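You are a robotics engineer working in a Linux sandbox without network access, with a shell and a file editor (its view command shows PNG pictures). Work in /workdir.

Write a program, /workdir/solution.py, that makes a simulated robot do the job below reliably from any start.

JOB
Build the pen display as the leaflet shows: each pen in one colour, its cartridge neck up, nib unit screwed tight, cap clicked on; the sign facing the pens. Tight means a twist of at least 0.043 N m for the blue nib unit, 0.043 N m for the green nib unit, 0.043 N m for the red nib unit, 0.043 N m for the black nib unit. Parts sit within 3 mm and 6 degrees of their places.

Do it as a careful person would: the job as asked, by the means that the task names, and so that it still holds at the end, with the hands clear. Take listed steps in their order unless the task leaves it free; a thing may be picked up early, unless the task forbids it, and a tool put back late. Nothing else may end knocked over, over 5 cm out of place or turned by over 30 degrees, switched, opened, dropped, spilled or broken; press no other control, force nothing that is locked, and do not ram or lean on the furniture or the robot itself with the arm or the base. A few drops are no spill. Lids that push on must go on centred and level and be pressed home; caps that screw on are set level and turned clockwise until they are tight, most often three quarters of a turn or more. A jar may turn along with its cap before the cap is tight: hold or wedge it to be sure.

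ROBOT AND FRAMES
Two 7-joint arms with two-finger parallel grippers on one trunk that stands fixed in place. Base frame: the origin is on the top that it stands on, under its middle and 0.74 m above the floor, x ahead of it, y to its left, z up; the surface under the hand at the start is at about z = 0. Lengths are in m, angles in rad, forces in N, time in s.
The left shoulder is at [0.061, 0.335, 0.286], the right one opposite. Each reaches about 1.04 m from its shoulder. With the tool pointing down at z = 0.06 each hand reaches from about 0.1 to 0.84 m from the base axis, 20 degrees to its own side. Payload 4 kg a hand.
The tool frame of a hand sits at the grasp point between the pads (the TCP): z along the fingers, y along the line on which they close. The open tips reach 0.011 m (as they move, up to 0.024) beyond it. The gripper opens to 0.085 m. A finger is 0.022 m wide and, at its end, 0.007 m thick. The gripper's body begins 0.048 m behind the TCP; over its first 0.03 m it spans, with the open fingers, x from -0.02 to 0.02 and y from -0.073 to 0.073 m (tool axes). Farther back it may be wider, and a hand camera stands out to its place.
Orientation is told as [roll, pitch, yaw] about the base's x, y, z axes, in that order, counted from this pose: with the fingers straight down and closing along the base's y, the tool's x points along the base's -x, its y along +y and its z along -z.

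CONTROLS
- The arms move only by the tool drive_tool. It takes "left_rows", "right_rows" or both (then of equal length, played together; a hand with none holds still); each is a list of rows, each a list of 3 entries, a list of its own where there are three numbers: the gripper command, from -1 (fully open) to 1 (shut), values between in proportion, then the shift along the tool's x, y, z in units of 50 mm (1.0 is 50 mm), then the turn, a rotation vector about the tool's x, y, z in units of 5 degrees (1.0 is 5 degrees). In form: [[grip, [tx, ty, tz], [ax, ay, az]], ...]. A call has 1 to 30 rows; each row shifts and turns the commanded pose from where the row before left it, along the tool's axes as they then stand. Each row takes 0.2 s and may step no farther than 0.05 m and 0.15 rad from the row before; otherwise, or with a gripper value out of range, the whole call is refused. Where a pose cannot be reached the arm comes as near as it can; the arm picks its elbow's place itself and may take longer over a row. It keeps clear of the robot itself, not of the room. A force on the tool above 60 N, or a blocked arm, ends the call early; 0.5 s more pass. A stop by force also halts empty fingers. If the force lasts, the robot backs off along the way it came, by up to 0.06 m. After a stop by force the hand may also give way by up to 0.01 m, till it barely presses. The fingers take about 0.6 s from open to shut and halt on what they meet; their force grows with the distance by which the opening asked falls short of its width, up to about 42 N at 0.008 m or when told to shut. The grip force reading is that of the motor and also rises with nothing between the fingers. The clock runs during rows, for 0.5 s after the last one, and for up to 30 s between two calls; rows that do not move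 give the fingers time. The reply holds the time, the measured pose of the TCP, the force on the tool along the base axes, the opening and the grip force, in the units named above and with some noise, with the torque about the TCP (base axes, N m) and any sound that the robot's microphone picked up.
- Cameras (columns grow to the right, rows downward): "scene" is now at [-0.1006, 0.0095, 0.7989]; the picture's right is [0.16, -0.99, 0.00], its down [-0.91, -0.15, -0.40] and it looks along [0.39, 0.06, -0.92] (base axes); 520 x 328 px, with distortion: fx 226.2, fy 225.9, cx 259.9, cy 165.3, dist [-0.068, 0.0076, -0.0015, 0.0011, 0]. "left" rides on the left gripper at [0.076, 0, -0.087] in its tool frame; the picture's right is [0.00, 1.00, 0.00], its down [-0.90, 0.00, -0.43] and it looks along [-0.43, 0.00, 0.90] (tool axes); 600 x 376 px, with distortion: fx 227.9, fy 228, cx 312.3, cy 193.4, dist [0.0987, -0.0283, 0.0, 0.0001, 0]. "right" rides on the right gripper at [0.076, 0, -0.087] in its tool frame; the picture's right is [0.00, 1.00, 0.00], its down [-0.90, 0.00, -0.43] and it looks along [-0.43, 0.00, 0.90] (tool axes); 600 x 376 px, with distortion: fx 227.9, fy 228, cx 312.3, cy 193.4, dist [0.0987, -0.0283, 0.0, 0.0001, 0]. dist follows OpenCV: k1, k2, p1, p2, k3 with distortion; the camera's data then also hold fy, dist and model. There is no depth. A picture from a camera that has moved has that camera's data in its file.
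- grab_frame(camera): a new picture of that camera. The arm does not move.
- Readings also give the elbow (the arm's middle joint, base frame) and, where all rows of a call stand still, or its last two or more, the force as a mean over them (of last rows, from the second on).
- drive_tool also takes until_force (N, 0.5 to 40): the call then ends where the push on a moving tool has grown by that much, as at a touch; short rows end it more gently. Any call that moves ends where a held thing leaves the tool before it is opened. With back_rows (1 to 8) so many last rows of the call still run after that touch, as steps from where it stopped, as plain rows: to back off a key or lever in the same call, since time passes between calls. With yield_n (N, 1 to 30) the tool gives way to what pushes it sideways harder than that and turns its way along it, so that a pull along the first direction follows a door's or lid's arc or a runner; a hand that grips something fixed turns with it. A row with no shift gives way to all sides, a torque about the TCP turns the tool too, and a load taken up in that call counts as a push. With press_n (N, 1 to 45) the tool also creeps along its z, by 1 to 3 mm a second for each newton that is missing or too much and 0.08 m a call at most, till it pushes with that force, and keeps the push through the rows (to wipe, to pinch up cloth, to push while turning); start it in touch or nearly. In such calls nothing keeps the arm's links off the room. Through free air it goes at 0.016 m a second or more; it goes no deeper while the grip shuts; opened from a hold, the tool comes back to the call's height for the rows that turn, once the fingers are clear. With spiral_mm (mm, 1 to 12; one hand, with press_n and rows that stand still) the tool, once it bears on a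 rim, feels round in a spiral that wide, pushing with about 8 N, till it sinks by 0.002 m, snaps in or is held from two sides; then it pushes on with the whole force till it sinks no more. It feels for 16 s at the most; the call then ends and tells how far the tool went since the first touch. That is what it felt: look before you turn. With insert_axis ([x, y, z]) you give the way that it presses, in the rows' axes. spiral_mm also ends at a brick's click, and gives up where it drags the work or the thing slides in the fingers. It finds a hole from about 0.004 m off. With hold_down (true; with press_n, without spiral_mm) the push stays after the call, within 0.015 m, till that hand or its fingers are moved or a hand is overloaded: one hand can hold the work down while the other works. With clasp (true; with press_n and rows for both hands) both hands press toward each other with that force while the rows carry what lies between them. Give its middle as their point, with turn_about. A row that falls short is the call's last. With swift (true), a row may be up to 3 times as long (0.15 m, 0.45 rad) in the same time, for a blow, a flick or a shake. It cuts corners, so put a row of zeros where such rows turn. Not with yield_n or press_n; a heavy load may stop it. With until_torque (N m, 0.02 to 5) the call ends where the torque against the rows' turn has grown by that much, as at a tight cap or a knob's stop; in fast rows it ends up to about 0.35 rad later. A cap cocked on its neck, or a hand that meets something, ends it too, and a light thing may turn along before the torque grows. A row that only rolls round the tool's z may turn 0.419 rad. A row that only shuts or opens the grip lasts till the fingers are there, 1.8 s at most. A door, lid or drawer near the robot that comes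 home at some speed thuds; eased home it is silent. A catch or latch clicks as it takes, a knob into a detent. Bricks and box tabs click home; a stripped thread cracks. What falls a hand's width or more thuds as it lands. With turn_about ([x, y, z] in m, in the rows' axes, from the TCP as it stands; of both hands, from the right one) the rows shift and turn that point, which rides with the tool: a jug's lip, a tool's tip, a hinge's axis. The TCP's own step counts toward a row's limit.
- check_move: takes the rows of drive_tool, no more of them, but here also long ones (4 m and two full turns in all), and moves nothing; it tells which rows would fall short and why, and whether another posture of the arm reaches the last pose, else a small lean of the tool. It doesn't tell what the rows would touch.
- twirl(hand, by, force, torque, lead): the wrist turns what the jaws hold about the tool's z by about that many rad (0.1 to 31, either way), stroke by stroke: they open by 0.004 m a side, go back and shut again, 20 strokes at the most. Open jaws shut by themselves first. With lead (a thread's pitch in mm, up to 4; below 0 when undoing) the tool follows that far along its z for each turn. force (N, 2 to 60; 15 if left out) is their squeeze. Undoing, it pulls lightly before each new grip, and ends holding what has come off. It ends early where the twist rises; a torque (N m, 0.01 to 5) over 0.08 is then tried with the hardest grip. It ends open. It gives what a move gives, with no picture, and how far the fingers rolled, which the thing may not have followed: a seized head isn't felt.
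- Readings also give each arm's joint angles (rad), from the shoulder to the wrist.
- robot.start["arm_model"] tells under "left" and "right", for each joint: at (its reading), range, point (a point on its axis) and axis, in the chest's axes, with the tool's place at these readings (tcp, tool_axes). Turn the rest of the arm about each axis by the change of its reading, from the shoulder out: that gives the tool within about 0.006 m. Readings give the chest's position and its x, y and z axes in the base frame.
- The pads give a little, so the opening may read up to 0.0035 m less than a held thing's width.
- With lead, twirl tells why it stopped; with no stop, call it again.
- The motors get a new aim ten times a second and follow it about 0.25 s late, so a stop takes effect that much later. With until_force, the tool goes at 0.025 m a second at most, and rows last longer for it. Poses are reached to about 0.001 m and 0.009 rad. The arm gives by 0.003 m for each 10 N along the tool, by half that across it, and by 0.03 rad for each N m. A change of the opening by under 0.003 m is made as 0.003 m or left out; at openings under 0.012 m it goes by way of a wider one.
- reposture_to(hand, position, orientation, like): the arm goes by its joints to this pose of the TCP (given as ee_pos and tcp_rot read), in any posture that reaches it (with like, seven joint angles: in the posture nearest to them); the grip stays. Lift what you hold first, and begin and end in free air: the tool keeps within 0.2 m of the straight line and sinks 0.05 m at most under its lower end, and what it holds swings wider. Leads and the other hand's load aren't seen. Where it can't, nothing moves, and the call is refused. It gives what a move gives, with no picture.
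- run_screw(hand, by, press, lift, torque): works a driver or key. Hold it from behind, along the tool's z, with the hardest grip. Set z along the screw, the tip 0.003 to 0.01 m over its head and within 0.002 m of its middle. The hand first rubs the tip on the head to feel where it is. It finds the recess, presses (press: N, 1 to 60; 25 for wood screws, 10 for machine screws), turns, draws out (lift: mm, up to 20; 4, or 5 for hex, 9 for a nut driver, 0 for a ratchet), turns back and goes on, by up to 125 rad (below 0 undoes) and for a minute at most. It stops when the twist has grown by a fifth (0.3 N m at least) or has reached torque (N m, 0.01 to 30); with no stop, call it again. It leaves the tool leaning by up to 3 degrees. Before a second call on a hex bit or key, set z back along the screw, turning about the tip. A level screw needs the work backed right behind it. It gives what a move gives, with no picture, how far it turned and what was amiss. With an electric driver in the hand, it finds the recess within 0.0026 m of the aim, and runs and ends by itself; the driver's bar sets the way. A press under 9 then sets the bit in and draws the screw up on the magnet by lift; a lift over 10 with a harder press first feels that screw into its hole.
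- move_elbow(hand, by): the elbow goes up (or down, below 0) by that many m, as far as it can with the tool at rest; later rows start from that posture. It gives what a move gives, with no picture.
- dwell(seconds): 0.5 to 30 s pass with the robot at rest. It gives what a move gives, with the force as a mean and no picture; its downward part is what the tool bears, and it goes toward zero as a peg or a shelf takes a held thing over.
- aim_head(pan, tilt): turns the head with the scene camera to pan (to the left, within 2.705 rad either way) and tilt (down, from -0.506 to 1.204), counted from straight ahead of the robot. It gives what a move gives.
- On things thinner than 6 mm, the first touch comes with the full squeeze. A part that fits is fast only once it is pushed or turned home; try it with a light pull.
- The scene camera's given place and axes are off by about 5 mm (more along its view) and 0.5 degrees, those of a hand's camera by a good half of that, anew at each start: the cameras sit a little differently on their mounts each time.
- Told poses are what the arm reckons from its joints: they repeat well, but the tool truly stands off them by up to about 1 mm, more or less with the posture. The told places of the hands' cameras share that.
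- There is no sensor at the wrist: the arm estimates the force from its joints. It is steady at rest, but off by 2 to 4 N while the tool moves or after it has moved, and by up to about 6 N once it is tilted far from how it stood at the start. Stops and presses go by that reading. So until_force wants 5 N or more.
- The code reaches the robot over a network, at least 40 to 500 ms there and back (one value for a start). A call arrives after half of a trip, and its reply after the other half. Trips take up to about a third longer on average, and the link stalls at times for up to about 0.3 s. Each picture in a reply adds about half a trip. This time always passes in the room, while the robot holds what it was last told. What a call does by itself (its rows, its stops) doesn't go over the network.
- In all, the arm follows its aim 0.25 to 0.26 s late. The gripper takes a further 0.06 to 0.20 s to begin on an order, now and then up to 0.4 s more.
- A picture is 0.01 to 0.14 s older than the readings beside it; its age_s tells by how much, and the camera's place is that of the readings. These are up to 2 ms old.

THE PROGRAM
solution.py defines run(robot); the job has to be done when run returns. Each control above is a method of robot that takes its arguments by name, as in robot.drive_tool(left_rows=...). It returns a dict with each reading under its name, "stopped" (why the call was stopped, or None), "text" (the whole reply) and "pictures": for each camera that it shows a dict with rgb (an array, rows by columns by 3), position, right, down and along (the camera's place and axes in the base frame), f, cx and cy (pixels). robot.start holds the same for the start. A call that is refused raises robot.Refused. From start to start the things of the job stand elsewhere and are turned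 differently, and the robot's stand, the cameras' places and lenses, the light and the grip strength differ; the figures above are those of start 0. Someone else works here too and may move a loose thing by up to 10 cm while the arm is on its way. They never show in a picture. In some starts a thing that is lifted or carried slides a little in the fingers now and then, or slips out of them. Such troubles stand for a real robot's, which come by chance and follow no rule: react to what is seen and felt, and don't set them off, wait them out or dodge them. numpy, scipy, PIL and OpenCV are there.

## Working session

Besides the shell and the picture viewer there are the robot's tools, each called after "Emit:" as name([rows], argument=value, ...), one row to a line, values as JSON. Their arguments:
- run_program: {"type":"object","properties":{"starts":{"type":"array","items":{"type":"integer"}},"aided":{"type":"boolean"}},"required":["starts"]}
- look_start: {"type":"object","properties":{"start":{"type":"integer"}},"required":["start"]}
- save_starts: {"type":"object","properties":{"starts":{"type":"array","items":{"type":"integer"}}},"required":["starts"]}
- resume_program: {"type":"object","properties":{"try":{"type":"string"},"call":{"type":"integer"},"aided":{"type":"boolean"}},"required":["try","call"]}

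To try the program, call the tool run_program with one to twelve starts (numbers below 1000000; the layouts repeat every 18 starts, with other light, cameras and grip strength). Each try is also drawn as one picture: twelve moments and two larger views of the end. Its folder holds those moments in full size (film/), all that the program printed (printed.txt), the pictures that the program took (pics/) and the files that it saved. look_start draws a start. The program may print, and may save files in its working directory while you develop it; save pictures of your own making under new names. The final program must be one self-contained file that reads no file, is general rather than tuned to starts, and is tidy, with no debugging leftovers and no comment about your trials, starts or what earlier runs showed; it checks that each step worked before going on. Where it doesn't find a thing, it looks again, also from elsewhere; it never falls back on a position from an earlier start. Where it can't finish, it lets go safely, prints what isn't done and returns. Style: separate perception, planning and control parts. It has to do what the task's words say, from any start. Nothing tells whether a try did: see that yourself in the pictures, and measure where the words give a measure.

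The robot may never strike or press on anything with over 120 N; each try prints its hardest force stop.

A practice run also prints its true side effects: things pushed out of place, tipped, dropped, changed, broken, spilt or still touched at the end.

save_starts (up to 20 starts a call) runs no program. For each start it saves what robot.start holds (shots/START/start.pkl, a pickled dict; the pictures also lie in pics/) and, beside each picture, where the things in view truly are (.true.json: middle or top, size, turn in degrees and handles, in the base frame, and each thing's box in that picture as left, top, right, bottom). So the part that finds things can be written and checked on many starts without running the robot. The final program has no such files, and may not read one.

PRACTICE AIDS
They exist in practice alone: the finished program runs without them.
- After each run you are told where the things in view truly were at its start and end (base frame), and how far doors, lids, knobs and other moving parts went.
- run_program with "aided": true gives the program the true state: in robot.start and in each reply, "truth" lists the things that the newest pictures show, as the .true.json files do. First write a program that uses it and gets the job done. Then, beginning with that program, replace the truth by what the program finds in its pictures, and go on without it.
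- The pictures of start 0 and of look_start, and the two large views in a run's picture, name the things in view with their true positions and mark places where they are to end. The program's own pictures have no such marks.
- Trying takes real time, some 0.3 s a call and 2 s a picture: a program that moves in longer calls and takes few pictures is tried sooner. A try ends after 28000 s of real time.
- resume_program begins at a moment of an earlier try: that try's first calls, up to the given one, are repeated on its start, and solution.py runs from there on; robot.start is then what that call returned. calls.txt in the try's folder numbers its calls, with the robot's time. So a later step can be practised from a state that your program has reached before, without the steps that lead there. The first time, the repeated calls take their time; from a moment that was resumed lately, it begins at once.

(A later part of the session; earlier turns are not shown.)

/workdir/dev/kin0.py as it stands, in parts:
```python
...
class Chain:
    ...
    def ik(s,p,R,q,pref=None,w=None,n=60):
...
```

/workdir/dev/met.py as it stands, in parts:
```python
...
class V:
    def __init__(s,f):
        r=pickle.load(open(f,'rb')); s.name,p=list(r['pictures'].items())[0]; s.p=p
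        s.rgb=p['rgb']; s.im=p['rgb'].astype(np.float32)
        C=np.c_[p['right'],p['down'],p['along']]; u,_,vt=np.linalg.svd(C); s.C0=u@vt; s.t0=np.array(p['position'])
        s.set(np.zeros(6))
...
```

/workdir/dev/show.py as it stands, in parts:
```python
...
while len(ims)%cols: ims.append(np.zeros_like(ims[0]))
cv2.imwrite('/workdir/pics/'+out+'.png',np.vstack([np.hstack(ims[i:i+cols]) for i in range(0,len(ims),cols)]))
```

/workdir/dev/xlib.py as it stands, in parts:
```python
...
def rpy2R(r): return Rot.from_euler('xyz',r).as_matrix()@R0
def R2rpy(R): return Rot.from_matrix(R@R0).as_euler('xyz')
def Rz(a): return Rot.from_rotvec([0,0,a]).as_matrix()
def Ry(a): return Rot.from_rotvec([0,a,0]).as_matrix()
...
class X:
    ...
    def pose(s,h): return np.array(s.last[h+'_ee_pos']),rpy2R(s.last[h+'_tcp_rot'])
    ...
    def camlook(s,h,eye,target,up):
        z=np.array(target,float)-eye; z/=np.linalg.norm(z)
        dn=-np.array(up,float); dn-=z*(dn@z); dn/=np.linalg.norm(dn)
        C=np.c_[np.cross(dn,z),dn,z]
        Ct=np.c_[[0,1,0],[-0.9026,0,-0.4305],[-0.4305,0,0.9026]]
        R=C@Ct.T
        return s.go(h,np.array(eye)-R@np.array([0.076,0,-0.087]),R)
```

```bash
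cd /workdir/dev; cat >> xlib.py <<'E'
X_,Y_,Z_=np.eye(3)
np.set_printoptions(suppress=True,precision=3,linewidth=150)
LOG=open('log.txt','w')
def P(*a): print(*a,file=LOG,flush=True)
print=P
class X2(X):
    def __init__(s,robot):
        X.__init__(s,robot); s.ch={h:Chain(robot.start['arm_model'][h],np.array(robot.start['chest position'])) for h in('left','right')}
    def say(s,h,tag,r=None):
        r=r or s.last; s.last=r
        known=('time_s','left_','right_','chest','head','left joints','right joints')
        P(tag,'t',r['time_s'],np.round(np.array(r[h+'_ee_pos'])*1000,1),np.round(np.array(r[h+'_tcp_rot'])/D,1),'F',r[h+'_wrist_force'],'Tz',r[h+'_ft_torque'][2],'gap',r[h+'_finger_gap'],r[h+'_gripper_force'],'|',r['stopped'],[l for l in r['text'].split('\n') if not l.startswith(known)])
    def go(s,h,p,R,step=0.045,ang=0.14,tag='go',**k):
        rows=s.rows(h,p,R,step,ang)
        for i in range(0,len(rows),30): s.last=s.r.drive_tool(**{h+'_rows':rows[i:i+30]},**k)
        if tag: s.say(h,tag)
    def fine(s,h,p,R):
        for i in range(6):
            q,Q=s.pose(h); e=np.array(p)-q
            if np.linalg.norm(e)<0.0004: break
            s.go(h,q+e*.7,R,tag=None)
        s.say(h,'fine%d'%i)
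    def post(s,h,p,R):
        pref=np.array([0,.5,0,1.7,0,1.,0]); q,e=s.ch[h].ik(np.array(p),R,pref,pref,np.array([.2,.2,1,0,.3,0,0]))
        s.say(h,'post %s'%q,s.r.reposture_to(hand=h,position=list(map(float,p)),orientation=list(map(float,R2rpy(R))),like=list(map(float,q))))
    def gap(s,h,w):
        s.grip[h]=float(np.clip(1-2*w/0.0853,-1,1)); s.last=s.r.drive_tool(**{h+'_rows':[[s.grip[h],[0,0,0],[0,0,0]]]}); s.say(h,'gap')
    def still(s,h,n,tag,**k):
        s.last=s.r.drive_tool(**{h+'_rows':[[s.grip[h],[0,0,0],[0,0,0]]]*n},**k); s.say(h,tag)
    def rel(s,h,d,step=0.045,tag='rel',**k):
        p,R=s.pose(h); s.go(h,p+np.array(d),R,step,tag=tag,**k)
    def snap(s,c,name):
        r=s.r.grab_frame(camera=c); r['rd']=s.last
        pickle.dump(r,open(name+'.pkl','wb')); return r
E
cat > e3.py <<'E'
def run(robot):
    x=X2(robot); L,Rr='left','right'
    ya=-153.17*D; S=np.array([.29583,-.03351,.0305]); Q=Rz(ya)
    hole=S+Q@[-.072,-.03,0]
    Rd=rpy2R([0,0,0]); Rh=rpy2R([0,0,ya+90*D+60*D])
    x.post(Rr,[.33,-.4,.25],Rd)
    x.post(L,[.335,.205,.16],Rd); x.gap(L,.034); x.snap(L,'b_pre')
    x.go(L,[.335,.2053,.088],Rd); x.fine(L,[.335,.2053,.088],Rd); x.gap(L,0); x.snap(L,'b_grip')
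    x.rel(L,[0,0,.04],.01); x.rel(L,[0,0,.08]); x.snap(L,'b_up')
    x.go(L,[hole[0],hole[1],.2],Rh); x.go(L,[hole[0],hole[1],.135],Rh); x.snap(L,'b_hover')
    x.go(L,[hole[0],hole[1],.116],Rh); x.fine(L,[hole[0],hole[1],.116],Rh); x.snap(L,'b_near')
    x.rel(L,[0,0,-.035],.002,tag='insert',until_force=6); x.snap(L,'b_in')
    x.still(L,3,'spiral',press_n=10,spiral_mm=4)
    x.snap(L,'b_in2'); x.gap(L,.03); x.rel(L,[0,0,.05]); x.snap(L,'b_done')
    x.rel(L,[0,0,.05])
    x.go(L,[.283,.255,.18],Rd); x.gap(L,.024); x.go(L,[.283,.255,.12],Rd); x.snap(L,'c_pre')
    x.go(L,[.283,.2553,.084],Rd); x.fine(L,[.283,.2553,.084],Rd); x.gap(L,0.003); x.snap(L,'c_grip')
    x.rel(L,[0,0,.04],.01); x.rel(L,[0,0,.1]); x.snap(L,'c_up')
    x.go(L,[hole[0],hole[1],.22],Rh); x.go(L,[hole[0],hole[1],.195],Rh); x.snap(L,'c_hover')
    x.go(L,[hole[0],hole[1],.178],Rh); x.fine(L,[hole[0],hole[1],.178],Rh); x.snap(L,'c_near')
    x.rel(L,[0,0,-.057],.003,tag='insert',until_force=6); x.snap(L,'c_in')
    x.gap(L,.02); x.rel(L,[0,0,.01]); x.snap(L,'c_done'); x.rel(L,[0,0,.1])
    x.go(L,[.3,.2,.25],Rd)
    # green nib
    c=np.array([.246,-.311,.014]); az=120*D
    c=np.array([.326,-.129,.009]); az=38*D
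    a=np.array([np.cos(az),np.sin(az),0]); Rg=np.c_[-a,np.cross(-Z_,-a),-Z_]
    g=c-a*.014; g[2]=.0255
    x.post(Rr,[.33,-.25,.2],Rg); x.go(Rr,g+[0,0,.12],Rg); x.gap(Rr,.032); x.snap(Rr,'k_pre0'); x.go(Rr,g+[0,0,.04],Rg); x.snap(Rr,'k_pre1')
    x.go(Rr,g,Rg,.01); x.gap(Rr,0); x.snap(Rr,'k_grip'); x.rel(Rr,[0,0,.17]); x.snap(Rr,'k_up')
    H=np.array([.33,-.05,.24])
    zp=np.array([0,1,-1])/2**.5; zq=np.array([0,-1,-1])/2**.5; a=-zq
    Rp=np.c_[-a,np.cross(zp,-a),zp]; Rq=np.c_[X_*-1,np.cross(zq,-X_),zq]
    x.post(L,H+a*.14,Rq); x.gap(L,.032)
    x.go(Rr,H-zp*.0165,Rp); x.snap(Rr,'h_p0'); x.snap(L,'h_q0')
    x.go(L,H+a*.075,Rq); x.snap(Rr,'h_p1'); x.snap(L,'h_q1')
    rows=x.rows(L,H+a*.038,Rq,.005); P(robot.check_move(left_rows=rows)['text'])
    x.go(L,H+a*.038,Rq,.005,until_force=8); x.snap(Rr,'h_p2'); x.snap(L,'h_q2'); x.snap('scene','h_s2')
    x.gap(L,0); x.say(Rr,'P'); x.snap(Rr,'h_p3'); x.snap(L,'h_q3')
    x.gap(Rr,.05); x.rel(Rr,-zp*.035); x.gap(Rr,.085);x.snap(Rr,'h_p4'); x.snap(L,'h_q4')
    x.go(L,H+a*.038,Rq@Rz(90*D)); x.snap(Rr,'h_p5'); x.snap(L,'h_q5')
E
cat kin0.py xlib.py e3.py > ../solution.py
```

```text
(no output)
```

Emit:
run_program(starts=[0], aided=true)

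```text
start 0: the program crashed; ended at 16 s after 1 calls; force stops 0; side effects: none; picture: runs/005_start0/film.png
truly, at the start (base frame, m): pen stand middle [0.296, -0.034, 0.015], turned -153.0 degrees; blue pen barrel middle [0.335, 0.205, 0.049], turned -90.0 degrees; blue ink cartridge middle [0.283, 0.255, 0.043], turned -90.0 degrees; green pen barrel middle [0.335, 0.305, 0.049], turned -90.0 degrees; green ink cartridge middle [0.283, 0.155, 0.043], turned -90.0 degrees; red pen barrel middle [0.335, 0.155, 0.049], turned -90.0 degrees; red ink cartridge middle [0.283, 0.305, 0.043], turned -90.0 degrees; black pen barrel middle [0.335, 0.255, 0.049], turned -90.0 degrees; black ink cartridge middle [0.283, 0.205, 0.043], turned -90.0 degrees; purple ink bottle middle [0.358, -0.313, 0.041], turned 37.0 degrees; orange ink bottle middle [0.402, -0.251, 0.041], turned -132.0 degrees; pen sign middle [0.393, 0.23, 0.061], turned -90.0 degrees; blue nib unit middle [0.219, -0.221, 0.006], turned -37.0 degrees; blue pen cap middle [0.326, -0.129, 0.009], turned 128.0 degrees; green nib unit middle [0.246, -0.311, 0.014], turned -150.0 degrees; green pen cap middle [0.304, -0.332, 0.021], turned 115.0 degrees
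truly, at the end (base frame, m): pen stand middle [0.296, -0.034, 0.015], turned -153.0 degrees; blue pen barrel middle [0.335, 0.205, 0.049], turned -90.0 degrees; blue ink cartridge middle [0.283, 0.255, 0.043], turned -90.0 degrees; green pen barrel middle [0.335, 0.305, 0.049], turned -90.0 degrees; green ink cartridge middle [0.283, 0.155, 0.043], turned -90.0 degrees; red pen barrel middle [0.335, 0.155, 0.049], turned -90.0 degrees; red ink cartridge middle [0.283, 0.305, 0.043], turned -90.0 degrees; black pen barrel middle [0.335, 0.255, 0.049], turned -90.0 degrees; black ink cartridge middle [0.283, 0.205, 0.043], turned -90.0 degrees; purple ink bottle middle [0.358, -0.313, 0.041], turned 37.0 degrees; orange ink bottle middle [0.402, -0.251, 0.041], turned -132.0 degrees; pen sign middle [0.393, 0.23, 0.061], turned -90.0 degrees; blue nib unit middle [0.219, -0.221, 0.006], turned -37.0 degrees; blue pen cap middle [0.326, -0.129, 0.009], turned 128.0 degrees; green nib unit middle [0.246, -0.311, 0.014], turned -150.0 degrees; green pen cap middle [0.304, -0.332, 0.021], turned 115.0 degrees
Traceback (most recent call last):
  File "solution.py", line 112, in run
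    x.post(Rr,[.33,-.4,.25],Rd)
    ~~~~~~^^^^^^^^^^^^^^^^^^^^^
  File "solution.py", line 97, in post
    s.say(h,'post %s'%q,s.r.reposture_to(hand=h,position=list(map(float,p)),orientation=list(map(float,R2rpy(R))),like=list(map(float,q))))
    ~~~~~^^^^^^^^^^^^^^^^^^^^^^^^^^^^^^^^^^^^^^^^^^^^^^^^^^^^^^^^^^^^^^^^^^^^^^^^^^^^^^^^^^^^^^^^^^^^^^^^^^^^^^^^^^^^^^^^^^^^^^^^^^^^^^^^^^
  File "solution.py", line 84, in say
    P(tag,'t',r['time_s'],np.round(np.array(r[h+'_ee_pos'])*1000,1),np.round(np.array(r[h+'_tcp_rot'])/D,1),'F',r[h+'_wrist_force'],'Tz',r[h+'_ft_torque'][2],'gap',r[h+'_finger_gap'],r[h+'_gripper_force'],'|',r['stopped'],[l for l in r['text'].split('\n') if not l.startswith(known)])
    ~^^^^^^^^^^^^^^^^^^^^^^^^^^^^^^^^^^^^^^^^^^^^^^^^^^^^^^^^^^^^^^^^^^^^^^^^^^^^^^^^^^^^^^^^^^^^^^^^^^^^^^^^^^^^^^^^^^^^^^^^^^^^^^^^^^^^^^^^^^^^^^^^^^^^^^^^^^^^^^^^^^^^^^^^^^^^^^^^^^^^^^^^^^^^^^^^^^^^^^^^^^^^^^^^^^^^^^^^^^^^^^^^^^^^^^^^^^^^^^^^^^^^^^^^^^^^^^^^^^^^^^^^^^^^^^^^^^^^^^^
  File "solution.py", line 76, in P
    def P(*a): print(*a,file=LOG,flush=True)
               ~~~~~^^^^^^^^^^^^^^^^^^^^^^^^
TypeError: P() got an unexpected keyword argument 'file'
```

```bash
cd /workdir/dev; sed -i "s/^def P(\*a): print(\*a,file=LOG,flush=True)/def P(*a): LOG.write(' '.join(map(str,a))+'\\\\n'); LOG.flush()/" xlib.py; grep -n "^def P" xlib.py; cat kin0.py xlib.py e3.py > ../solution.py
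```

```text
50:def P(*a): LOG.write(' '.join(map(str,a))+'\n'); LOG.flush()
```

Emit:
run_program(starts=[0], aided=true)

```text
start 0: the program ran to its end; ended at 132 s after 97 calls; force stops 0; side effects: fp cap blue is still touched; picture: runs/006_start0/film.png
truly, at the start (base frame, m): pen stand middle [0.296, -0.034, 0.015], turned -153.0 degrees; blue pen barrel middle [0.335, 0.205, 0.049], turned -90.0 degrees; blue ink cartridge middle [0.283, 0.255, 0.043], turned -90.0 degrees; green pen barrel middle [0.335, 0.305, 0.049], turned -90.0 degrees; green ink cartridge middle [0.283, 0.155, 0.043], turned -90.0 degrees; red pen barrel middle [0.335, 0.155, 0.049], turned -90.0 degrees; red ink cartridge middle [0.283, 0.305, 0.043], turned -90.0 degrees; black pen barrel middle [0.335, 0.255, 0.049], turned -90.0 degrees; black ink cartridge middle [0.283, 0.205, 0.043], turned -90.0 degrees; purple ink bottle middle [0.358, -0.313, 0.041], turned 37.0 degrees; orange ink bottle middle [0.402, -0.251, 0.041], turned -132.0 degrees; pen sign middle [0.393, 0.23, 0.061], turned -90.0 degrees; blue nib unit middle [0.219, -0.221, 0.006], turned -37.0 degrees; blue pen cap middle [0.326, -0.129, 0.009], turned 128.0 degrees; green nib unit middle [0.246, -0.311, 0.014], turned -150.0 degrees; green pen cap middle [0.304, -0.332, 0.021], turned 115.0 degrees
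truly, at the end (base frame, m): pen stand middle [0.296, -0.034, 0.015], turned -153.0 degrees; blue pen barrel middle [0.347, 0.025, 0.051], turned -93.0 degrees; blue ink cartridge middle [0.347, 0.025, 0.071], turned -94.0 degrees; green pen barrel middle [0.335, 0.305, 0.049], turned -90.0 degrees; green ink cartridge middle [0.283, 0.155, 0.043], turned -90.0 degrees; red pen barrel middle [0.335, 0.155, 0.049], turned -90.0 degrees; red ink cartridge middle [0.283, 0.305, 0.043], turned -90.0 degrees; black pen barrel middle [0.335, 0.255, 0.049], turned -90.0 degrees; black ink cartridge middle [0.283, 0.205, 0.043], turned -90.0 degrees; purple ink bottle middle [0.358, -0.313, 0.041], turned 37.0 degrees; orange ink bottle middle [0.402, -0.251, 0.041], turned -132.0 degrees; pen sign middle [0.393, 0.23, 0.061], turned -90.0 degrees; blue nib unit middle [0.219, -0.221, 0.006], turned -37.0 degrees; blue pen cap middle [0.331, -0.04, 0.249], turned 36.0 degrees; green nib unit middle [0.246, -0.311, 0.014], turned -150.0 degrees; green pen cap middle [0.304, -0.332, 0.021], turned 115.0 degrees
```

```bash
cd /workdir/runs; cut -c1-400 $(ls -d 0* | tail -1)/log.txt
```

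```text
post [-0.217  0.002  0.04   2.056 -0.     1.084 -2.884] t 16.0 [ 330.3 -399.8  249.6] [0.  0.2 0.2] F [1.3, -1.3, 2.1] Tz -0.06 gap 0.0853 0.1 | None []
post [ 0.367  0.208 -0.063  2.176  0.019  0.758  2.699] t 18.7 [335.3 205.1 160.4] [0.  0.  0.2] F [-0.1, 0.6, 0.3] Tz -0.07 gap 0.0853 0.1 | None []
gap t 20.2 [335.4 205.  160.3] [0.  0.  0.1] F [-0.2, 0.6, 0.3] Tz -0.07 gap 0.0343 0.1 | None []
go t 21.4 [334.  205.7  87.4] [0.1 0.1 0.1] F [-0.2, -1.2, 0.7] Tz -0.1 gap 0.0343 0.0 | None []
fine5 t 25.9 [334.7 205.5  88. ] [ 0.1  0.  -0.4] F [-0.7, 1.7, 0.9] Tz -0.11 gap 0.0343 0.0 | None []
gap t 27.0 [334.8 205.6  88.1] [ 0.1  0.  -0.3] F [-0.8, 1.8, 1.0] Tz -0.1 gap 0.0167 42.0 | None []
rel t 28.5 [334.3 205.4 128.5] [ 0.1  0.  -0.3] F [-0.4, 1.9, -2.9] Tz -0.14 gap 0.0167 41.4 | None []
rel t 29.6 [335.  205.6 208.6] [ 0.   0.  -0.4] F [0.2, -0.3, -0.6] Tz -0.05 gap 0.0167 41.8 | None []
go t 31.4 [345.8  25.5 200.4] [-0.4  0.1 -2.9] F [-0.8, 1.2, 0.4] Tz -0.02 gap 0.0167 41.6 | None []
go t 32.3 [347.2  26.3 134.9] [ 0.2 -0.5 -3.5] F [0.0, 2.1, 0.6] Tz -0.01 gap 0.0167 41.7 | None []
go t 33.1 [346.5  26.2 115.8] [ 0.1  0.1 -2.8] F [-1.6, 2.5, -0.1] Tz -0.04 gap 0.0167 42.0 | None []
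fine4 t 36.1 [346.5  25.5 116. ] [ 0.1  0.1 -3.3] F [0.6, 1.2, -0.8] Tz -0.02 gap 0.0167 41.7 | None []
insert t 40.1 [346.5  25.5  89.8] [ 0.1  0.  -3.4] F [-1.2, 0.0, 0.5] Tz 0.09 gap 0.0167 41.2 | stopped in row 17 (left hand): the force on the tool changed by as much as was asked; the commanded pose now lies on the row's line, as far along as the tool got ["stopped in row 17 (left hand): the force on the tool changed by as much as was asked; the commanded pose now lies on the row's line, as far 
spiral t 57.3 [348.7  26.7  90. ] [-0.9  1.3 -3.2] F [-11.9, -6.2, 10.3] Tz -0.08 gap 0.0167 41.6 | None ['the left tool went since the first touch: [0.002, 0.0016, 0.0002]']
gap t 58.8 [348.6  26.7  90. ] [-0.8  1.3 -3.3] F [-2.1, 2.3, 0.8] Tz -0.06 gap 0.03 0.0 | None []
rel t 59.8 [353.5  31.4 136.6] [-0.1 -0.1 -2.8] F [-0.9, 0.2, -2.2] Tz -0.08 gap 0.03 0.0 | None []
rel t 60.8 [353.3  31.5 186.4] [ 0.  -0.1 -2.8] F [0.2, -0.1, -4.2] Tz -0.16 gap 0.03 0.2 | None []
go t 62.7 [282.9 254.5 180.3] [0.1 0.  0.1] F [1.6, -0.3, 0.3] Tz 0.0 gap 0.03 0.0 | None []
gap t 63.7 [282.9 254.4 180.3] [0.2 0.  0.1] F [1.6, -0.3, 0.7] Tz 0.0 gap 0.024 0.0 | None []
go t 64.6 [283.  254.5 119.5] [-0.3  0.2  0.2] F [-0.1, 0.6, 1.0] Tz 0.0 gap 0.024 0.0 | None []
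go t 65.5 [282.7 255.7  84.3] [ 0.2  0.  -0.2] F [0.2, 0.6, -0.3] Tz 0.01 gap 0.024 0.1 | None []
fine1 t 66.2 [283.  255.5  84. ] [ 0.2 -0.1 -0.2] F [-0.2, -1.2, 0.3] Tz -0.03 gap 0.024 0.1 | None []
gap t 67.7 [283.  255.5  84. ] [ 0.2 -0.1  0.3] F [-0.5, -0.1, 1.0] Tz -0.03 gap 0.0067 39.8 | None []
rel t 69.1 [282.7 255.3 124.9] [ 0.2 -0.2  0.3] F [0.1, 0.6, -2.5] Tz -0.16 gap 0.0067 40.2 | None []
rel t 70.2 [283.9 255.4 224.6] [-0.1 -0.1  0.1] F [-0.3, 0.0, -2.2] Tz -0.11 gap 0.0067 40.0 | None []
go t 72.8 [345.8  26.2 218.8] [ 0.1  0.2 -3.4] F [-0.7, 0.5, 0.9] Tz -0.04 gap 0.0067 40.0 | None []
go t 74.3 [346.7  25.1 195.4] [ 0.1  0.1 -2.9] F [-1.5, 2.4, -0.4] Tz 0.06 gap 0.0067 40.3 | None []
go t 75.2 [347.8  26.1 178. ] [-0.2 -0.3 -3.2] F [0.0, 0.2, 0.8] Tz 0.08 gap 0.0067 40.2 | None []
fine5 t 79.8 [346.2  25.7 177.3] [ 0.   0.1 -3.2] F [-0.4, 1.6, -1.8] Tz -0.04 gap 0.0067 40.0 | None []
insert t 84.2 [346.7  24.9 120.1] [ 0.   0.1 -3.2] F [0.3, 1.6, 1.2] Tz -0.02 gap 0.0067 40.4 | None []
gap t 85.3 [347.   25.  120.3] [ 0.1 -0.4 -3.2] F [-0.6, 1.1, -1.2] Tz -0.02 gap 0.02 0.1 | None []
rel t 86.0 [346.9  25.2 130.6] [ 0.1 -0.4 -3.2] F [-2.4, 1.4, -1.5] Tz -0.09 gap 0.02 0.0 | None []
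rel t 87.4 [346.7  25.9 231. ] [ 0.1 -0.5 -3.2] F [-1.1, 2.6, -1.5] Tz -0.12 gap 0.02 0.2 | None []
go t 89.1 [299.6 200.8 249. ] [-0.4  0.3  0. ] F [-1.1, 0.1, 0.1] Tz -0.13 gap 0.02 0.0 | None []
post [ 0.241  0.086 -0.047  2.156  0.005  0.899 -2.769] t 91.5 [ 330.1 -249.5  199.6] [ 0.1  0.  37.9] F [2.5, -3.7, 0.1] Tz 0.0 gap 0.0853 0.1 | None []
go t 92.9 [ 314.8 -138.   145.2] [-0.3  0.  38.2] F [2.5, -0.5, 1.1] Tz 0.01 gap 0.0853 0.0 | None []
gap t 94.2 [ 314.5 -138.5  145.5] [-0.3  0.  38.2] F [2.0, 0.2, 1.0] Tz 0.02 gap 0.0321 0.0 | None []
go t 95.3 [ 315.1 -137.6   65.6] [ 0.1  0.3 37.7] F [0.5, -0.5, 0.8] Tz 0.02 gap 0.0321 0.0 | None []
go t 96.9 [ 315.1 -137.2   25.2] [-0.2 -0.2 38.2] F [0.8, -0.3, 0.9] Tz 0.1 gap 0.0321 0.0 | None []
gap t 98.0 [ 315.1 -137.1   25.4] [-0.1 -0.2 38.2] F [1.0, -0.2, 1.0] Tz 0.1 gap 0.0173 42.3 | None []
rel t 99.5 [ 314.8 -137.5  195.6] [ 0.  -0.3 38.2] F [1.0, -0.8, -1.5] Tz -0.04 gap 0.0173 41.1 | None []
post [ 0.181  0.002 -0.04   2.063 -0.898  1.08  -2.914] t 116.5 [330.7  49.1 339.2] [-44.8  -0.1  -0.1] F [-1.9, 1.2, -2.3] Tz 0.13 gap 0.02 0.0 | None []
gap t 117.5 [330.6  49.1 339.2] [-44.8  -0.1  -0.1] F [-1.8, 1.2, -2.3] Tz 0.12 gap 0.0321 0.0 | None []
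go t 120.2 [329.7 -61.4 252.1] [  0. -45.  90.] F [0.9, -2.5, 0.8] Tz 0.08 gap 0.0173 41.8 | None []
go t 121.3 [329.4   2.7 292.8] [-45.1   0.2   0. ] F [-2.1, -1.8, -1.1] Tz 0.29 gap 0.0321 0.0 | None []
every row is in reach
go t 123.7 [330.6 -23.  267.2] [-45.1   0.1  -0.1] F [0.3, 1.3, -0.5] Tz 0.05 gap 0.0321 0.0 | None []
gap t 125.1 [330.6 -22.9 267. ] [-45.1   0.1   0. ] F [-1.0, 1.0, -0.6] Tz 0.28 gap 0.0173 42.0 | None []
P t 125.1 [329.6 -61.5 252.2] [  0.2 -45.   90. ] F [0.1, -1.4, 1.8] Tz -0.05 gap 0.0173 42.8 | None []
gap t 126.4 [329.6 -61.4 252.2] [  0.2 -45.   90. ] F [0.1, -1.3, 1.5] Tz 0.04 gap 0.05 0.0 | None []
rel t 127.2 [329.9 -87.2 276.2] [  0.1 -45.   89.9] F [-0.2, -1.3, -0.1] Tz 0.08 gap 0.05 0.1 | None []
gap t 128.3 [329.5 -86.3 276.2] [  0.1 -45.   89.9] F [0.1, -1.4, 1.2] Tz 0.16 gap 0.0853 0.0 | None []
go t 131.4 [330.7 -23.5 267.1] [  0.6 -45.  -90.2] F [-2.0, -0.4, -0.5] Tz -0.03 gap 0.0173 41.1 | None []
```

```bash
cd /workdir/dev; cat > crop.py <<'E'
import sys,pickle,numpy as np,cv2
# crop.py out scale cols x0 y0 x1 y1 files
out,sc,cols=sys.argv[1],float(sys.argv[2]),int(sys.argv[3]); x0,y0,x1,y1=map(int,sys.argv[4:8]); ims=[]
for f in sys.argv[8:]:
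    im=list(pickle.load(open(f,'rb'))['pictures'].values())[0]['rgb'][:,:,::-1] if f.endswith('pkl') else cv2.imread(f)
    im=cv2.resize(np.ascontiguousarray(im[y0:y1,x0:x1][::-1,::-1]),None,fx=sc,fy=sc,interpolation=cv2.INTER_CUBIC)
    cv2.putText(im,f.split('/')[-1][:-4],(4,14),0,0.5,(0,255,255),1); ims.append(im)
while len(ims)%cols: ims.append(np.zeros_like(ims[0]))
cv2.imwrite('/workdir/pics/'+out+'.png',np.vstack([np.hstack(ims[i:i+cols]) for i in range(0,len(ims),cols)]))
E
R=../runs/006_start0
python3 crop.py a 1.5 5 212 90 412 376 $R/{b_grip,b_hover,b_near,b_done,c_grip,c_hover,c_near,c_done,k_pre1,k_up}.pkl
python3 crop.py b 1.5 4 187 110 437 376 $R/{h_q0,h_q1,h_q3,h_q4,h_p1,h_p3,h_p4,h_p5}.pkl
```

```text
(no output)
```

View /workdir/pics/a.png

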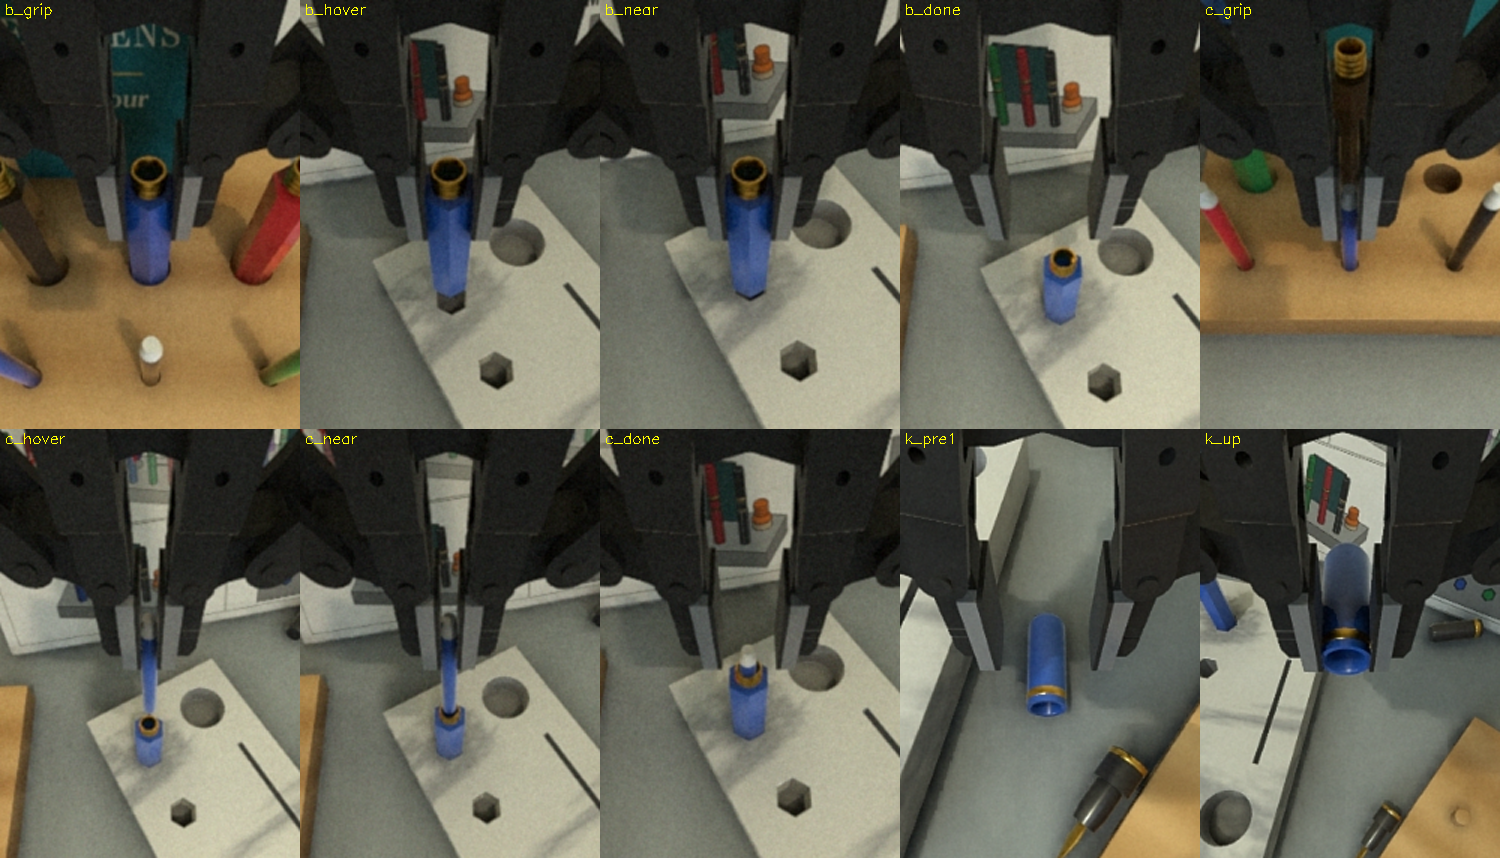

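View /workdir/pics/b.png

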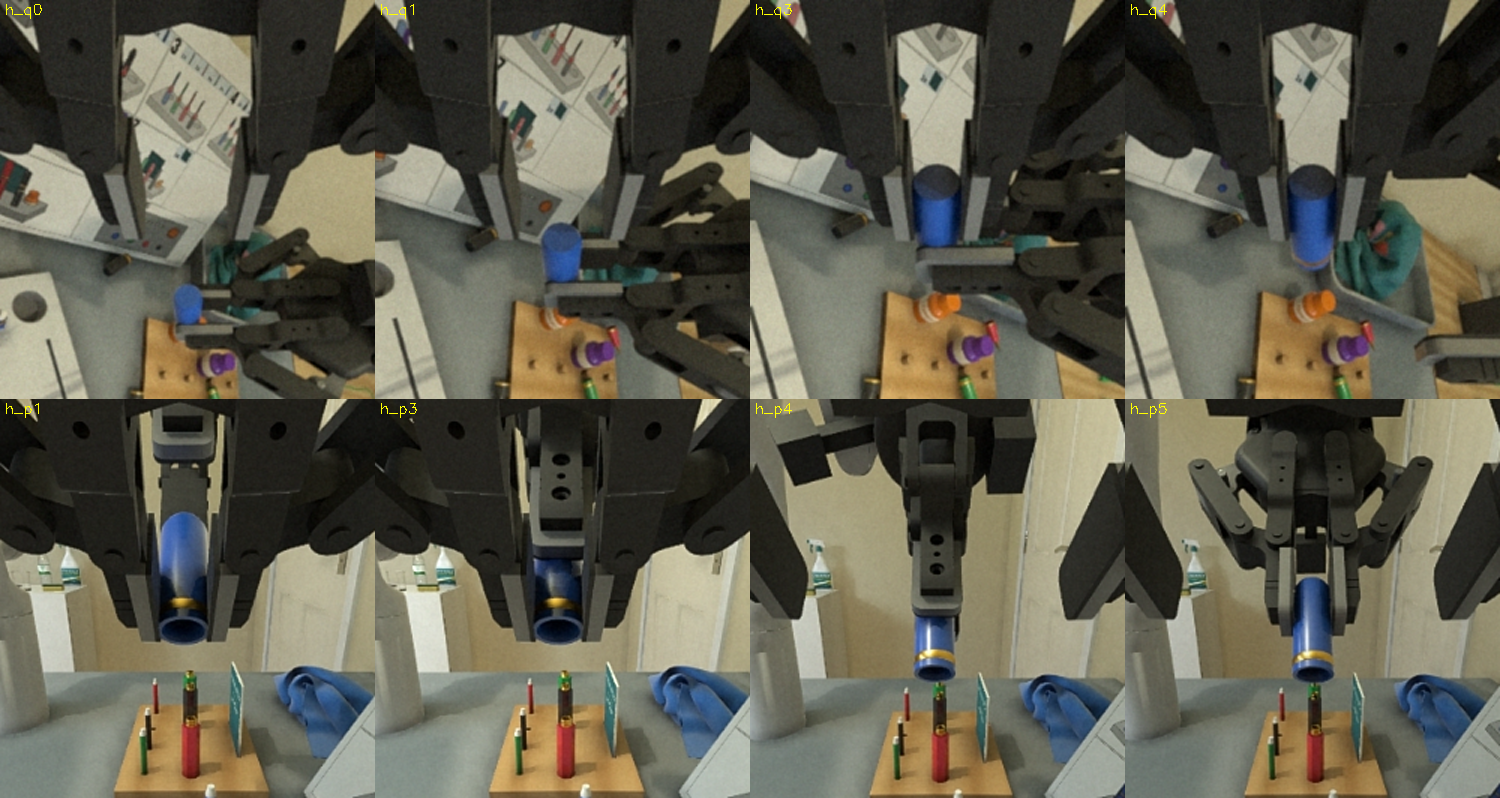

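```bash
cd /workdir/dev; grep -n reposture ../runs/006_start0/calls.txt; cat > e4.py <<'E'
def truth(x,names):
    r=x.r.grab_frame(camera='right')
    P([ (t['name'],t['centre'],t['yaw'],t['tilt'],{k:v for k,v in t.items() if k not in('name','centre','yaw','tilt','box','size','foot_top_z')}) for t in r['truth'] if t['name'] in names])
def run(robot):
    x=X2(robot); L,Rr='left','right'; x.grip[L]=0.5
    hole=np.array([.3465,.0257-.0009,.0305]); Rd=rpy2R([0,0,0])
    c=np.array([.219,-.221,.006]); az=-127*D; a0=np.array([np.cos(az)*np.sin(99*D),np.sin(az)*np.sin(99*D),np.cos(99*D)])
    a=np.array([np.cos(az),np.sin(az),0]); Rg=np.c_[a,np.cross(-Z_,a),-Z_]
    g=c-a0*.0205; g[2]=.0255
    x.go(L,[.25,-.1,.25],Rg); x.go(L,g+[0,0,.1],Rg); x.gap(L,.032); x.go(L,g+[0,0,.04],Rg); x.snap(L,'n_pre1')
    x.go(L,g,Rg,.01); x.gap(L,0); x.snap(L,'n_grip'); x.rel(L,[0,0,.2]); x.snap(L,'n_up')
    H=np.array([.33,-.05,.24])
    zp=np.array([0,-1,-1])/2**.5; zq=np.array([0,1,-1])/2**.5; a=-zq
    Rp=np.c_[a,np.cross(zp,a),zp]@Ry(9*D); Rq=np.c_[X_*-1,np.cross(zq,-X_),zq]
    x.go(Rr,H+a*.16,Rq); x.gap(Rr,.028)
    x.go(L,[.33,-.03,.26],rpy2R([0,0,-90*D])); x.go(L,H-Rp[:,2]*.0165,Rp); x.snap(L,'h_p0'); x.snap(Rr,'h_q0')
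    x.go(Rr,H+a*.085,Rq); x.snap(L,'h_p1'); x.snap(Rr,'h_q1')
    x.go(Rr,H+a*.038,Rq,.005,until_force=8); x.snap(L,'h_p2'); x.snap(Rr,'h_q2')
    x.gap(Rr,0); x.say(L,'P'); x.snap(Rr,'h_q3')
    x.gap(L,.05); x.rel(L,-Rp[:,2]*.035); x.gap(L,.085);x.snap(L,'h_p4'); x.snap(Rr,'h_q4')
    x.go(Rr,H+a*.038,Rq@Rz(90*D)); x.snap(L,'h_p5'); 
    x.go(L,[.3,.25,.3],Rp)
    x.go(Rr,[hole[0],hole[1],.22],Rd); x.go(Rr,[hole[0],hole[1],.17],Rd); x.snap(Rr,'n_hover')
    x.camlook(L,hole+[-.02,.17,.1],hole+[0,0,.085],-Z_); x.snap(L,'o_hover')
    x.fine(Rr,[hole[0],hole[1],.155],Rd); x.snap(L,'o_near')
    x.rel(Rr,[0,0,-.03],.001,tag='insert',until_force=6); x.snap(L,'o_in'); x.snap(Rr,'n_in')
    N=['blue nib unit','blue pen barrel','blue ink cartridge']
    truth(x,N)
    for i in range(3):
        x.say(Rr,'twirl',robot.twirl(hand=Rr,by=6,lead=1.5,torque=0.06,force=20)); x.snap(L,'o_tw%d'%i); truth(x,N)
E
cat kin0.py xlib.py e4.py > ../solution.py
```

```text
1:1 16.0 s reposture_to
2:2 18.7 s reposture_to
63:63 91.5 s reposture_to
74:74 116.5 s reposture_to
```

Emit:
resume_program(try="006_start0", call=62, aided=true)

```text
start 0: the program ran to its end; ended at 242 s after 54 calls; force stops 1, the hardest at 60 N; side effects: none; picture: runs/007_start0/film.png
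truly, at the start (base frame, m): pen stand middle [0.296, -0.034, 0.015], turned -153.0 degrees; blue pen barrel middle [0.335, 0.205, 0.049], turned -90.0 degrees; blue ink cartridge middle [0.283, 0.255, 0.043], turned -90.0 degrees; green pen barrel middle [0.335, 0.305, 0.049], turned -90.0 degrees; green ink cartridge middle [0.283, 0.155, 0.043], turned -90.0 degrees; red pen barrel middle [0.335, 0.155, 0.049], turned -90.0 degrees; red ink cartridge middle [0.283, 0.305, 0.043], turned -90.0 degrees; black pen barrel middle [0.335, 0.255, 0.049], turned -90.0 degrees; black ink cartridge middle [0.283, 0.205, 0.043], turned -90.0 degrees; purple ink bottle middle [0.358, -0.313, 0.041], turned 37.0 degrees; orange ink bottle middle [0.402, -0.251, 0.041], turned -132.0 degrees; pen sign middle [0.393, 0.23, 0.061], turned -90.0 degrees; blue nib unit middle [0.219, -0.221, 0.006], turned -37.0 degrees; blue pen cap middle [0.326, -0.129, 0.009], turned 128.0 degrees; green nib unit middle [0.246, -0.311, 0.014], turned -150.0 degrees; green pen cap middle [0.304, -0.332, 0.021], turned 115.0 degrees
truly, at the end (base frame, m): pen stand middle [0.296, -0.034, 0.015], turned -153.0 degrees; blue pen barrel middle [0.347, 0.025, 0.051], turned -97.0 degrees; green pen barrel middle [0.335, 0.305, 0.049], turned -90.0 degrees; green ink cartridge middle [0.283, 0.155, 0.043], turned -90.0 degrees; red pen barrel middle [0.335, 0.155, 0.049], turned -90.0 degrees; black pen barrel middle [0.335, 0.255, 0.049], turned -90.0 degrees; black ink cartridge middle [0.283, 0.205, 0.043], turned -90.0 degrees; purple ink bottle middle [0.353, -0.31, 0.041], turned 36.0 degrees; orange ink bottle middle [0.398, -0.248, 0.041], turned -131.0 degrees; pen sign middle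 [0.393, 0.23, 0.061], turned -90.0 degrees; blue nib unit middle [0.347, 0.025, 0.112], turned 33.0 degrees; blue pen cap middle [0.326, -0.129, 0.009], turned 128.0 degrees; green nib unit middle [0.242, -0.308, 0.013], turned 147.0 degrees; green pen cap middle [0.3, -0.331, 0.021], turned 114.0 degrees; red pen cap middle [0.262, -0.389, 0.021], turned 2.0 degrees; black nib unit middle [0.285, -0.184, 0.006], turned -110.0 degrees
```

```bash
cd /workdir/runs; R=$(ls -d 0* | tail -1); echo $R; cut -c1-500 $R/log.txt | tail -n +5; cd ../dev; R=../runs/$R;  python3 crop.py a 1.5 5 212 100 412 300 $R/{n_pre1,n_up,h_p1,h_q1,h_q4,h_p4,h_p5,n_hover,n_in}.pkl;  python3 crop.py b 2.5 5 252 110 372 290 $R/o_{hover,near,in,tw0,tw2}.pkl
```

```text
007_start0
go t 97.7 [ 233.6 -206.4   32.6] [-0.7  0.  53.1] F [0.5, 2.4, 10.7] Tz 0.05 gap 0.0327 1.4 | None []
gap t 98.8 [ 232.6 -206.3   34.2] [-0.7  0.1 53.1] F [-2.2, 0.8, 2.8] Tz -0.08 gap 0.0151 41.8 | stopped in row 1 (left hand): the force on the tool passed its limit at 60 N (the readings are from after the stop); the commanded pose is now the measured one ['stops so far: 1, the hardest at 60 N', 'stopped in row 1 (left hand): the force on the tool passed its limit at 60 N (the readings are from after the stop); the commanded pose is now the measured one']
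rel t 101.2 [ 231.5 -206.6  233.4] [-0.7  0.  53.1] F [-0.2, 2.5, -2.3] Tz 0.17 gap 0.0151 42.2 | None ['stops so far: 1, the hardest at 60 N']
go t 103.0 [ 329.7 -190.5  341.8] [39.9  0.   0.5] F [1.4, -3.8, 1.0] Tz 0.39 gap 0.0853 0.1 | None ['right hand out of reach, approached as far as the arm can: row 6 (row 6: the arm would meet the other arm; short by 0.03 m and 0.087 rad)', 'stops so far: 1, the hardest at 60 N']
gap t 104.4 [ 329.8 -190.4  341.7] [40.2  0.2  0.5] F [1.9, -2.8, 1.6] Tz 0.39 gap 0.0275 0.0 | None ['stops so far: 1, the hardest at 60 N']
go t 109.0 [330.8 -29.5 261.5] [ -0.3   0.7 -90. ] F [-1.3, 0.4, -0.2] Tz -0.04 gap 0.0151 41.7 | None ['stops so far: 1, the hardest at 60 N']
go t 114.2 [330. -38. 249.] [-0.1 54.1 90.1] F [-3.0, 0.7, -2.9] Tz 0.36 gap 0.0151 42.1 | None ['stops so far: 1, the hardest at 60 N']
go t 115.6 [ 330.5 -110.9  299.7] [44.8  0.1  0.1] F [-1.3, -1.9, 2.0] Tz -0.05 gap 0.0275 0.0 | None ['stops so far: 1, the hardest at 60 N']
go t 118.3 [331.  -77.  266.4] [44.8  0.1 -0.4] F [-0.9, -4.0, 3.3] Tz 0.04 gap 0.0275 0.9 | None ['stops so far: 1, the hardest at 60 N']
gap t 119.6 [331.3 -80.2 264.5] [44.1 -0.4 -0.6] F [2.3, -9.3, 1.3] Tz 0.23 gap 0.0132 42.0 | None ['stops so far: 1, the hardest at 60 N']
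P t 119.6 [330.2 -35.4 251.4] [-0.3 54.3 89.9] F [-1.5, 7.4, 6.6] Tz 0.13 gap 0.0151 41.5 | None ['stops so far: 1, the hardest at 60 N']
gap t 121.6 [329.8 -37.3 250.6] [-0.3 54.3 89.9] F [-0.8, 1.0, -1.5] Tz 0.12 gap 0.0497 0.0 | None ['stops so far: 1, the hardest at 60 N']
rel t 122.3 [330.   -8.9 270.2] [-0.4 54.2 89.9] F [0.2, -0.8, -0.6] Tz -0.1 gap 0.0497 0.1 | None ['stops so far: 1, the hardest at 60 N']
gap t 123.7 [329.5  -9.  270.4] [-0.3 54.3 89.9] F [1.0, -1.0, 0.2] Tz -0.2 gap 0.0848 0.0 | None ['stops so far: 1, the hardest at 60 N']
go t 130.3 [329.8 -76.9 266.7] [ 30.7  34.9 -43.7] F [0.3, -0.4, 0.6] Tz 0.08 gap 0.0127 41.8 | None ['right hand out of reach, approached as far as the arm can: row 8 (row 8: joint 6, 7 at its end (1 is at the shoulder); short by 0.001 m and 0.122 rad)', 'stops so far: 1, the hardest at 60 N']
go t 132.1 [300.1 249.4 300.4] [ 0.  54.3 90.1] F [-0.4, -1.9, -0.6] Tz 0.01 gap 0.0848 0.0 | None ['stops so far: 1, the hardest at 60 N']
go t 134.7 [346.4  24.7 219.7] [ 0.  -0.1  0. ] F [-0.8, -0.7, -0.8] Tz -0.02 gap 0.0124 41.3 | None ['stops so far: 1, the hardest at 60 N']
go t 135.6 [347.   24.6 169.8] [ 0.  -0.1 -0.1] F [0.8, -1.0, 1.3] Tz 0.16 gap 0.0124 42.1 | None ['stops so far: 1, the hardest at 60 N']
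go t 141.1 [340.9  82.3 151.6] [  0.3 -59.7 -83.5] F [-2.7, 0.7, -1.5] Tz 0.25 gap 0.0848 0.0 | None ['stops so far: 1, the hardest at 60 N']
fine3 t 143.6 [346.5  24.9 155.3] [ 0.  -0.1  0.4] F [1.4, -0.2, 0.1] Tz 0.08 gap 0.0124 41.3 | None ['stops so far: 1, the hardest at 60 N']
insert t 149.2 [346.9  25.5 135.3] [ 0.  -0.1  0.4] F [1.7, 0.8, 1.3] Tz 0.07 gap 0.0124 41.8 | stopped in row 25 (right hand): the force on the tool changed by as much as was asked; the commanded pose now lies on the row's line, as far along as the tool got ['stops so far: 1, the hardest at 60 N', "stopped in row 25 (right hand): the force on the tool changed by as much as was asked; the commanded pose now lies on the row's line, as far along as the tool got"]
[('blue pen barrel', [0.347, 0.025, 0.051], -93.0, 0, {}), ('blue nib unit', [0.346, 0.025, 0.12], -5.0, 2, {})]
twirl t 189.6 [346.1  25.9 133.5] [  -0.3   -0.8 -163.5] F [0.4, -1.6, 0.7] Tz 0.03 gap 0.0192 0.0 | None ['stops so far: 1, the hardest at 60 N', 'fingers rolled: 6.004', 'strokes: 4']
[('blue pen barrel', [0.347, 0.025, 0.051], -97.0, 0, {}), ('blue nib unit', [0.347, 0.025, 0.116], 0.0, 0, {})]
twirl t 211.4 [348.2  25.7 131.6] [ 0.6  0.4 32.6] F [0.8, -0.6, 1.2] Tz 0.07 gap 0.0192 0.1 | None ['stops so far: 1, the hardest at 60 N', 'fingers rolled: 6.004', 'strokes: 3']
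[('blue pen barrel', [0.347, 0.025, 0.051], -96.0, 0, {}), ('blue nib unit', [0.347, 0.025, 0.114], 17.0, 0, {})]
twirl t 242.3 [347.3  25.  130.5] [ 0.6  0.1 48.9] F [0.0, -2.0, -1.8] Tz 0.06 gap 0.0192 0.0 | None ['stops so far: 1, the hardest at 60 N', 'fingers rolled: 6.004', 'strokes: 3']
[('blue pen barrel', [0.347, 0.025, 0.051], -97.0, 0, {}), ('blue nib unit', [0.347, 0.025, 0.112], 33.0, 0, {})]
```

View /workdir/pics/a.png

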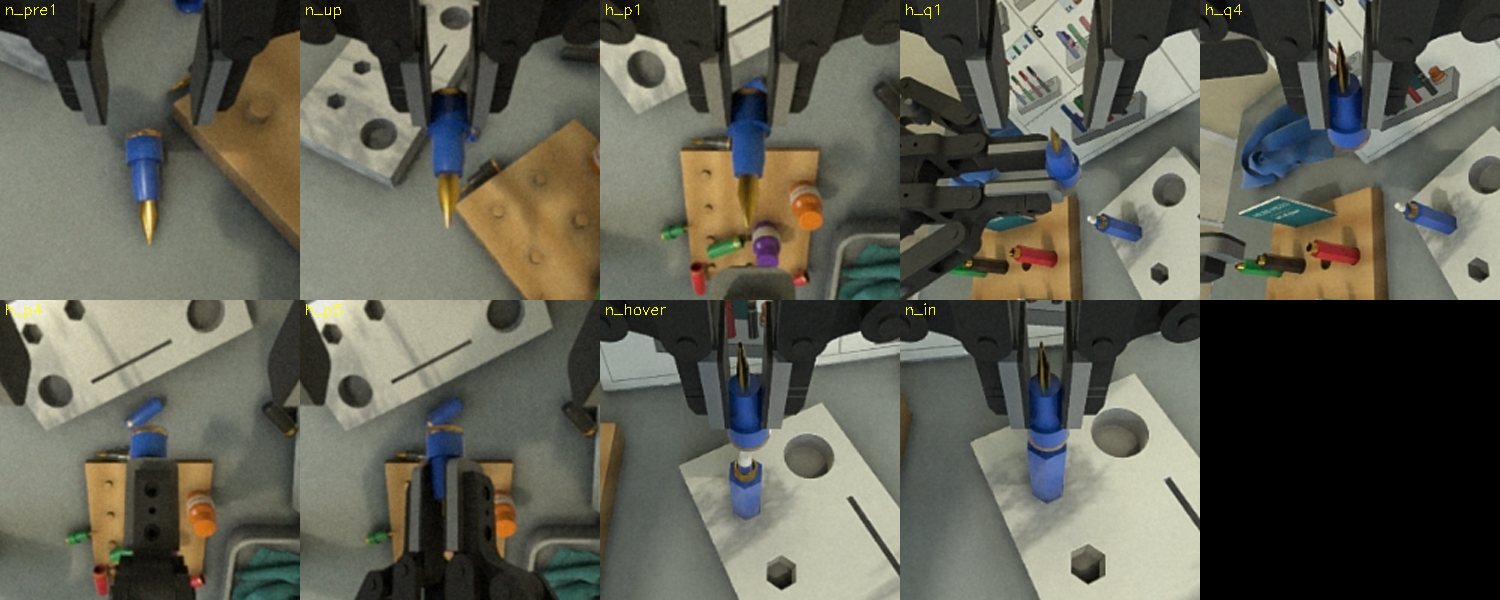

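View /workdir/pics/b.png

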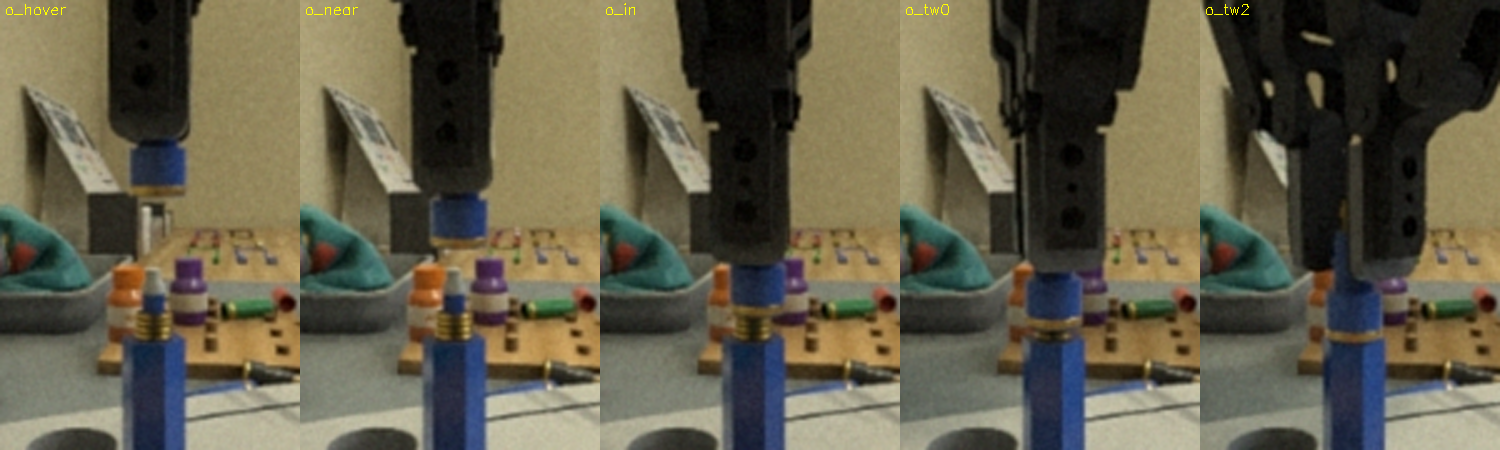

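```bash
cd /workdir; tail -12 runs/007_start0/calls.txt; head -3 runs/007_start0/calls.txt
```

```text
105 149.2 s grab_frame
106 149.3 s grab_frame
107 149.4 s grab_frame
108 189.6 s twirl
109 189.7 s grab_frame
110 189.7 s grab_frame
111 211.4 s twirl
112 211.5 s grab_frame
113 211.6 s grab_frame
114 242.3 s twirl
115 242.3 s grab_frame
116 242.4 s grab_frame
1 16.0 s reposture_to
2 18.7 s reposture_to
3 20.2 s drive_tool
```

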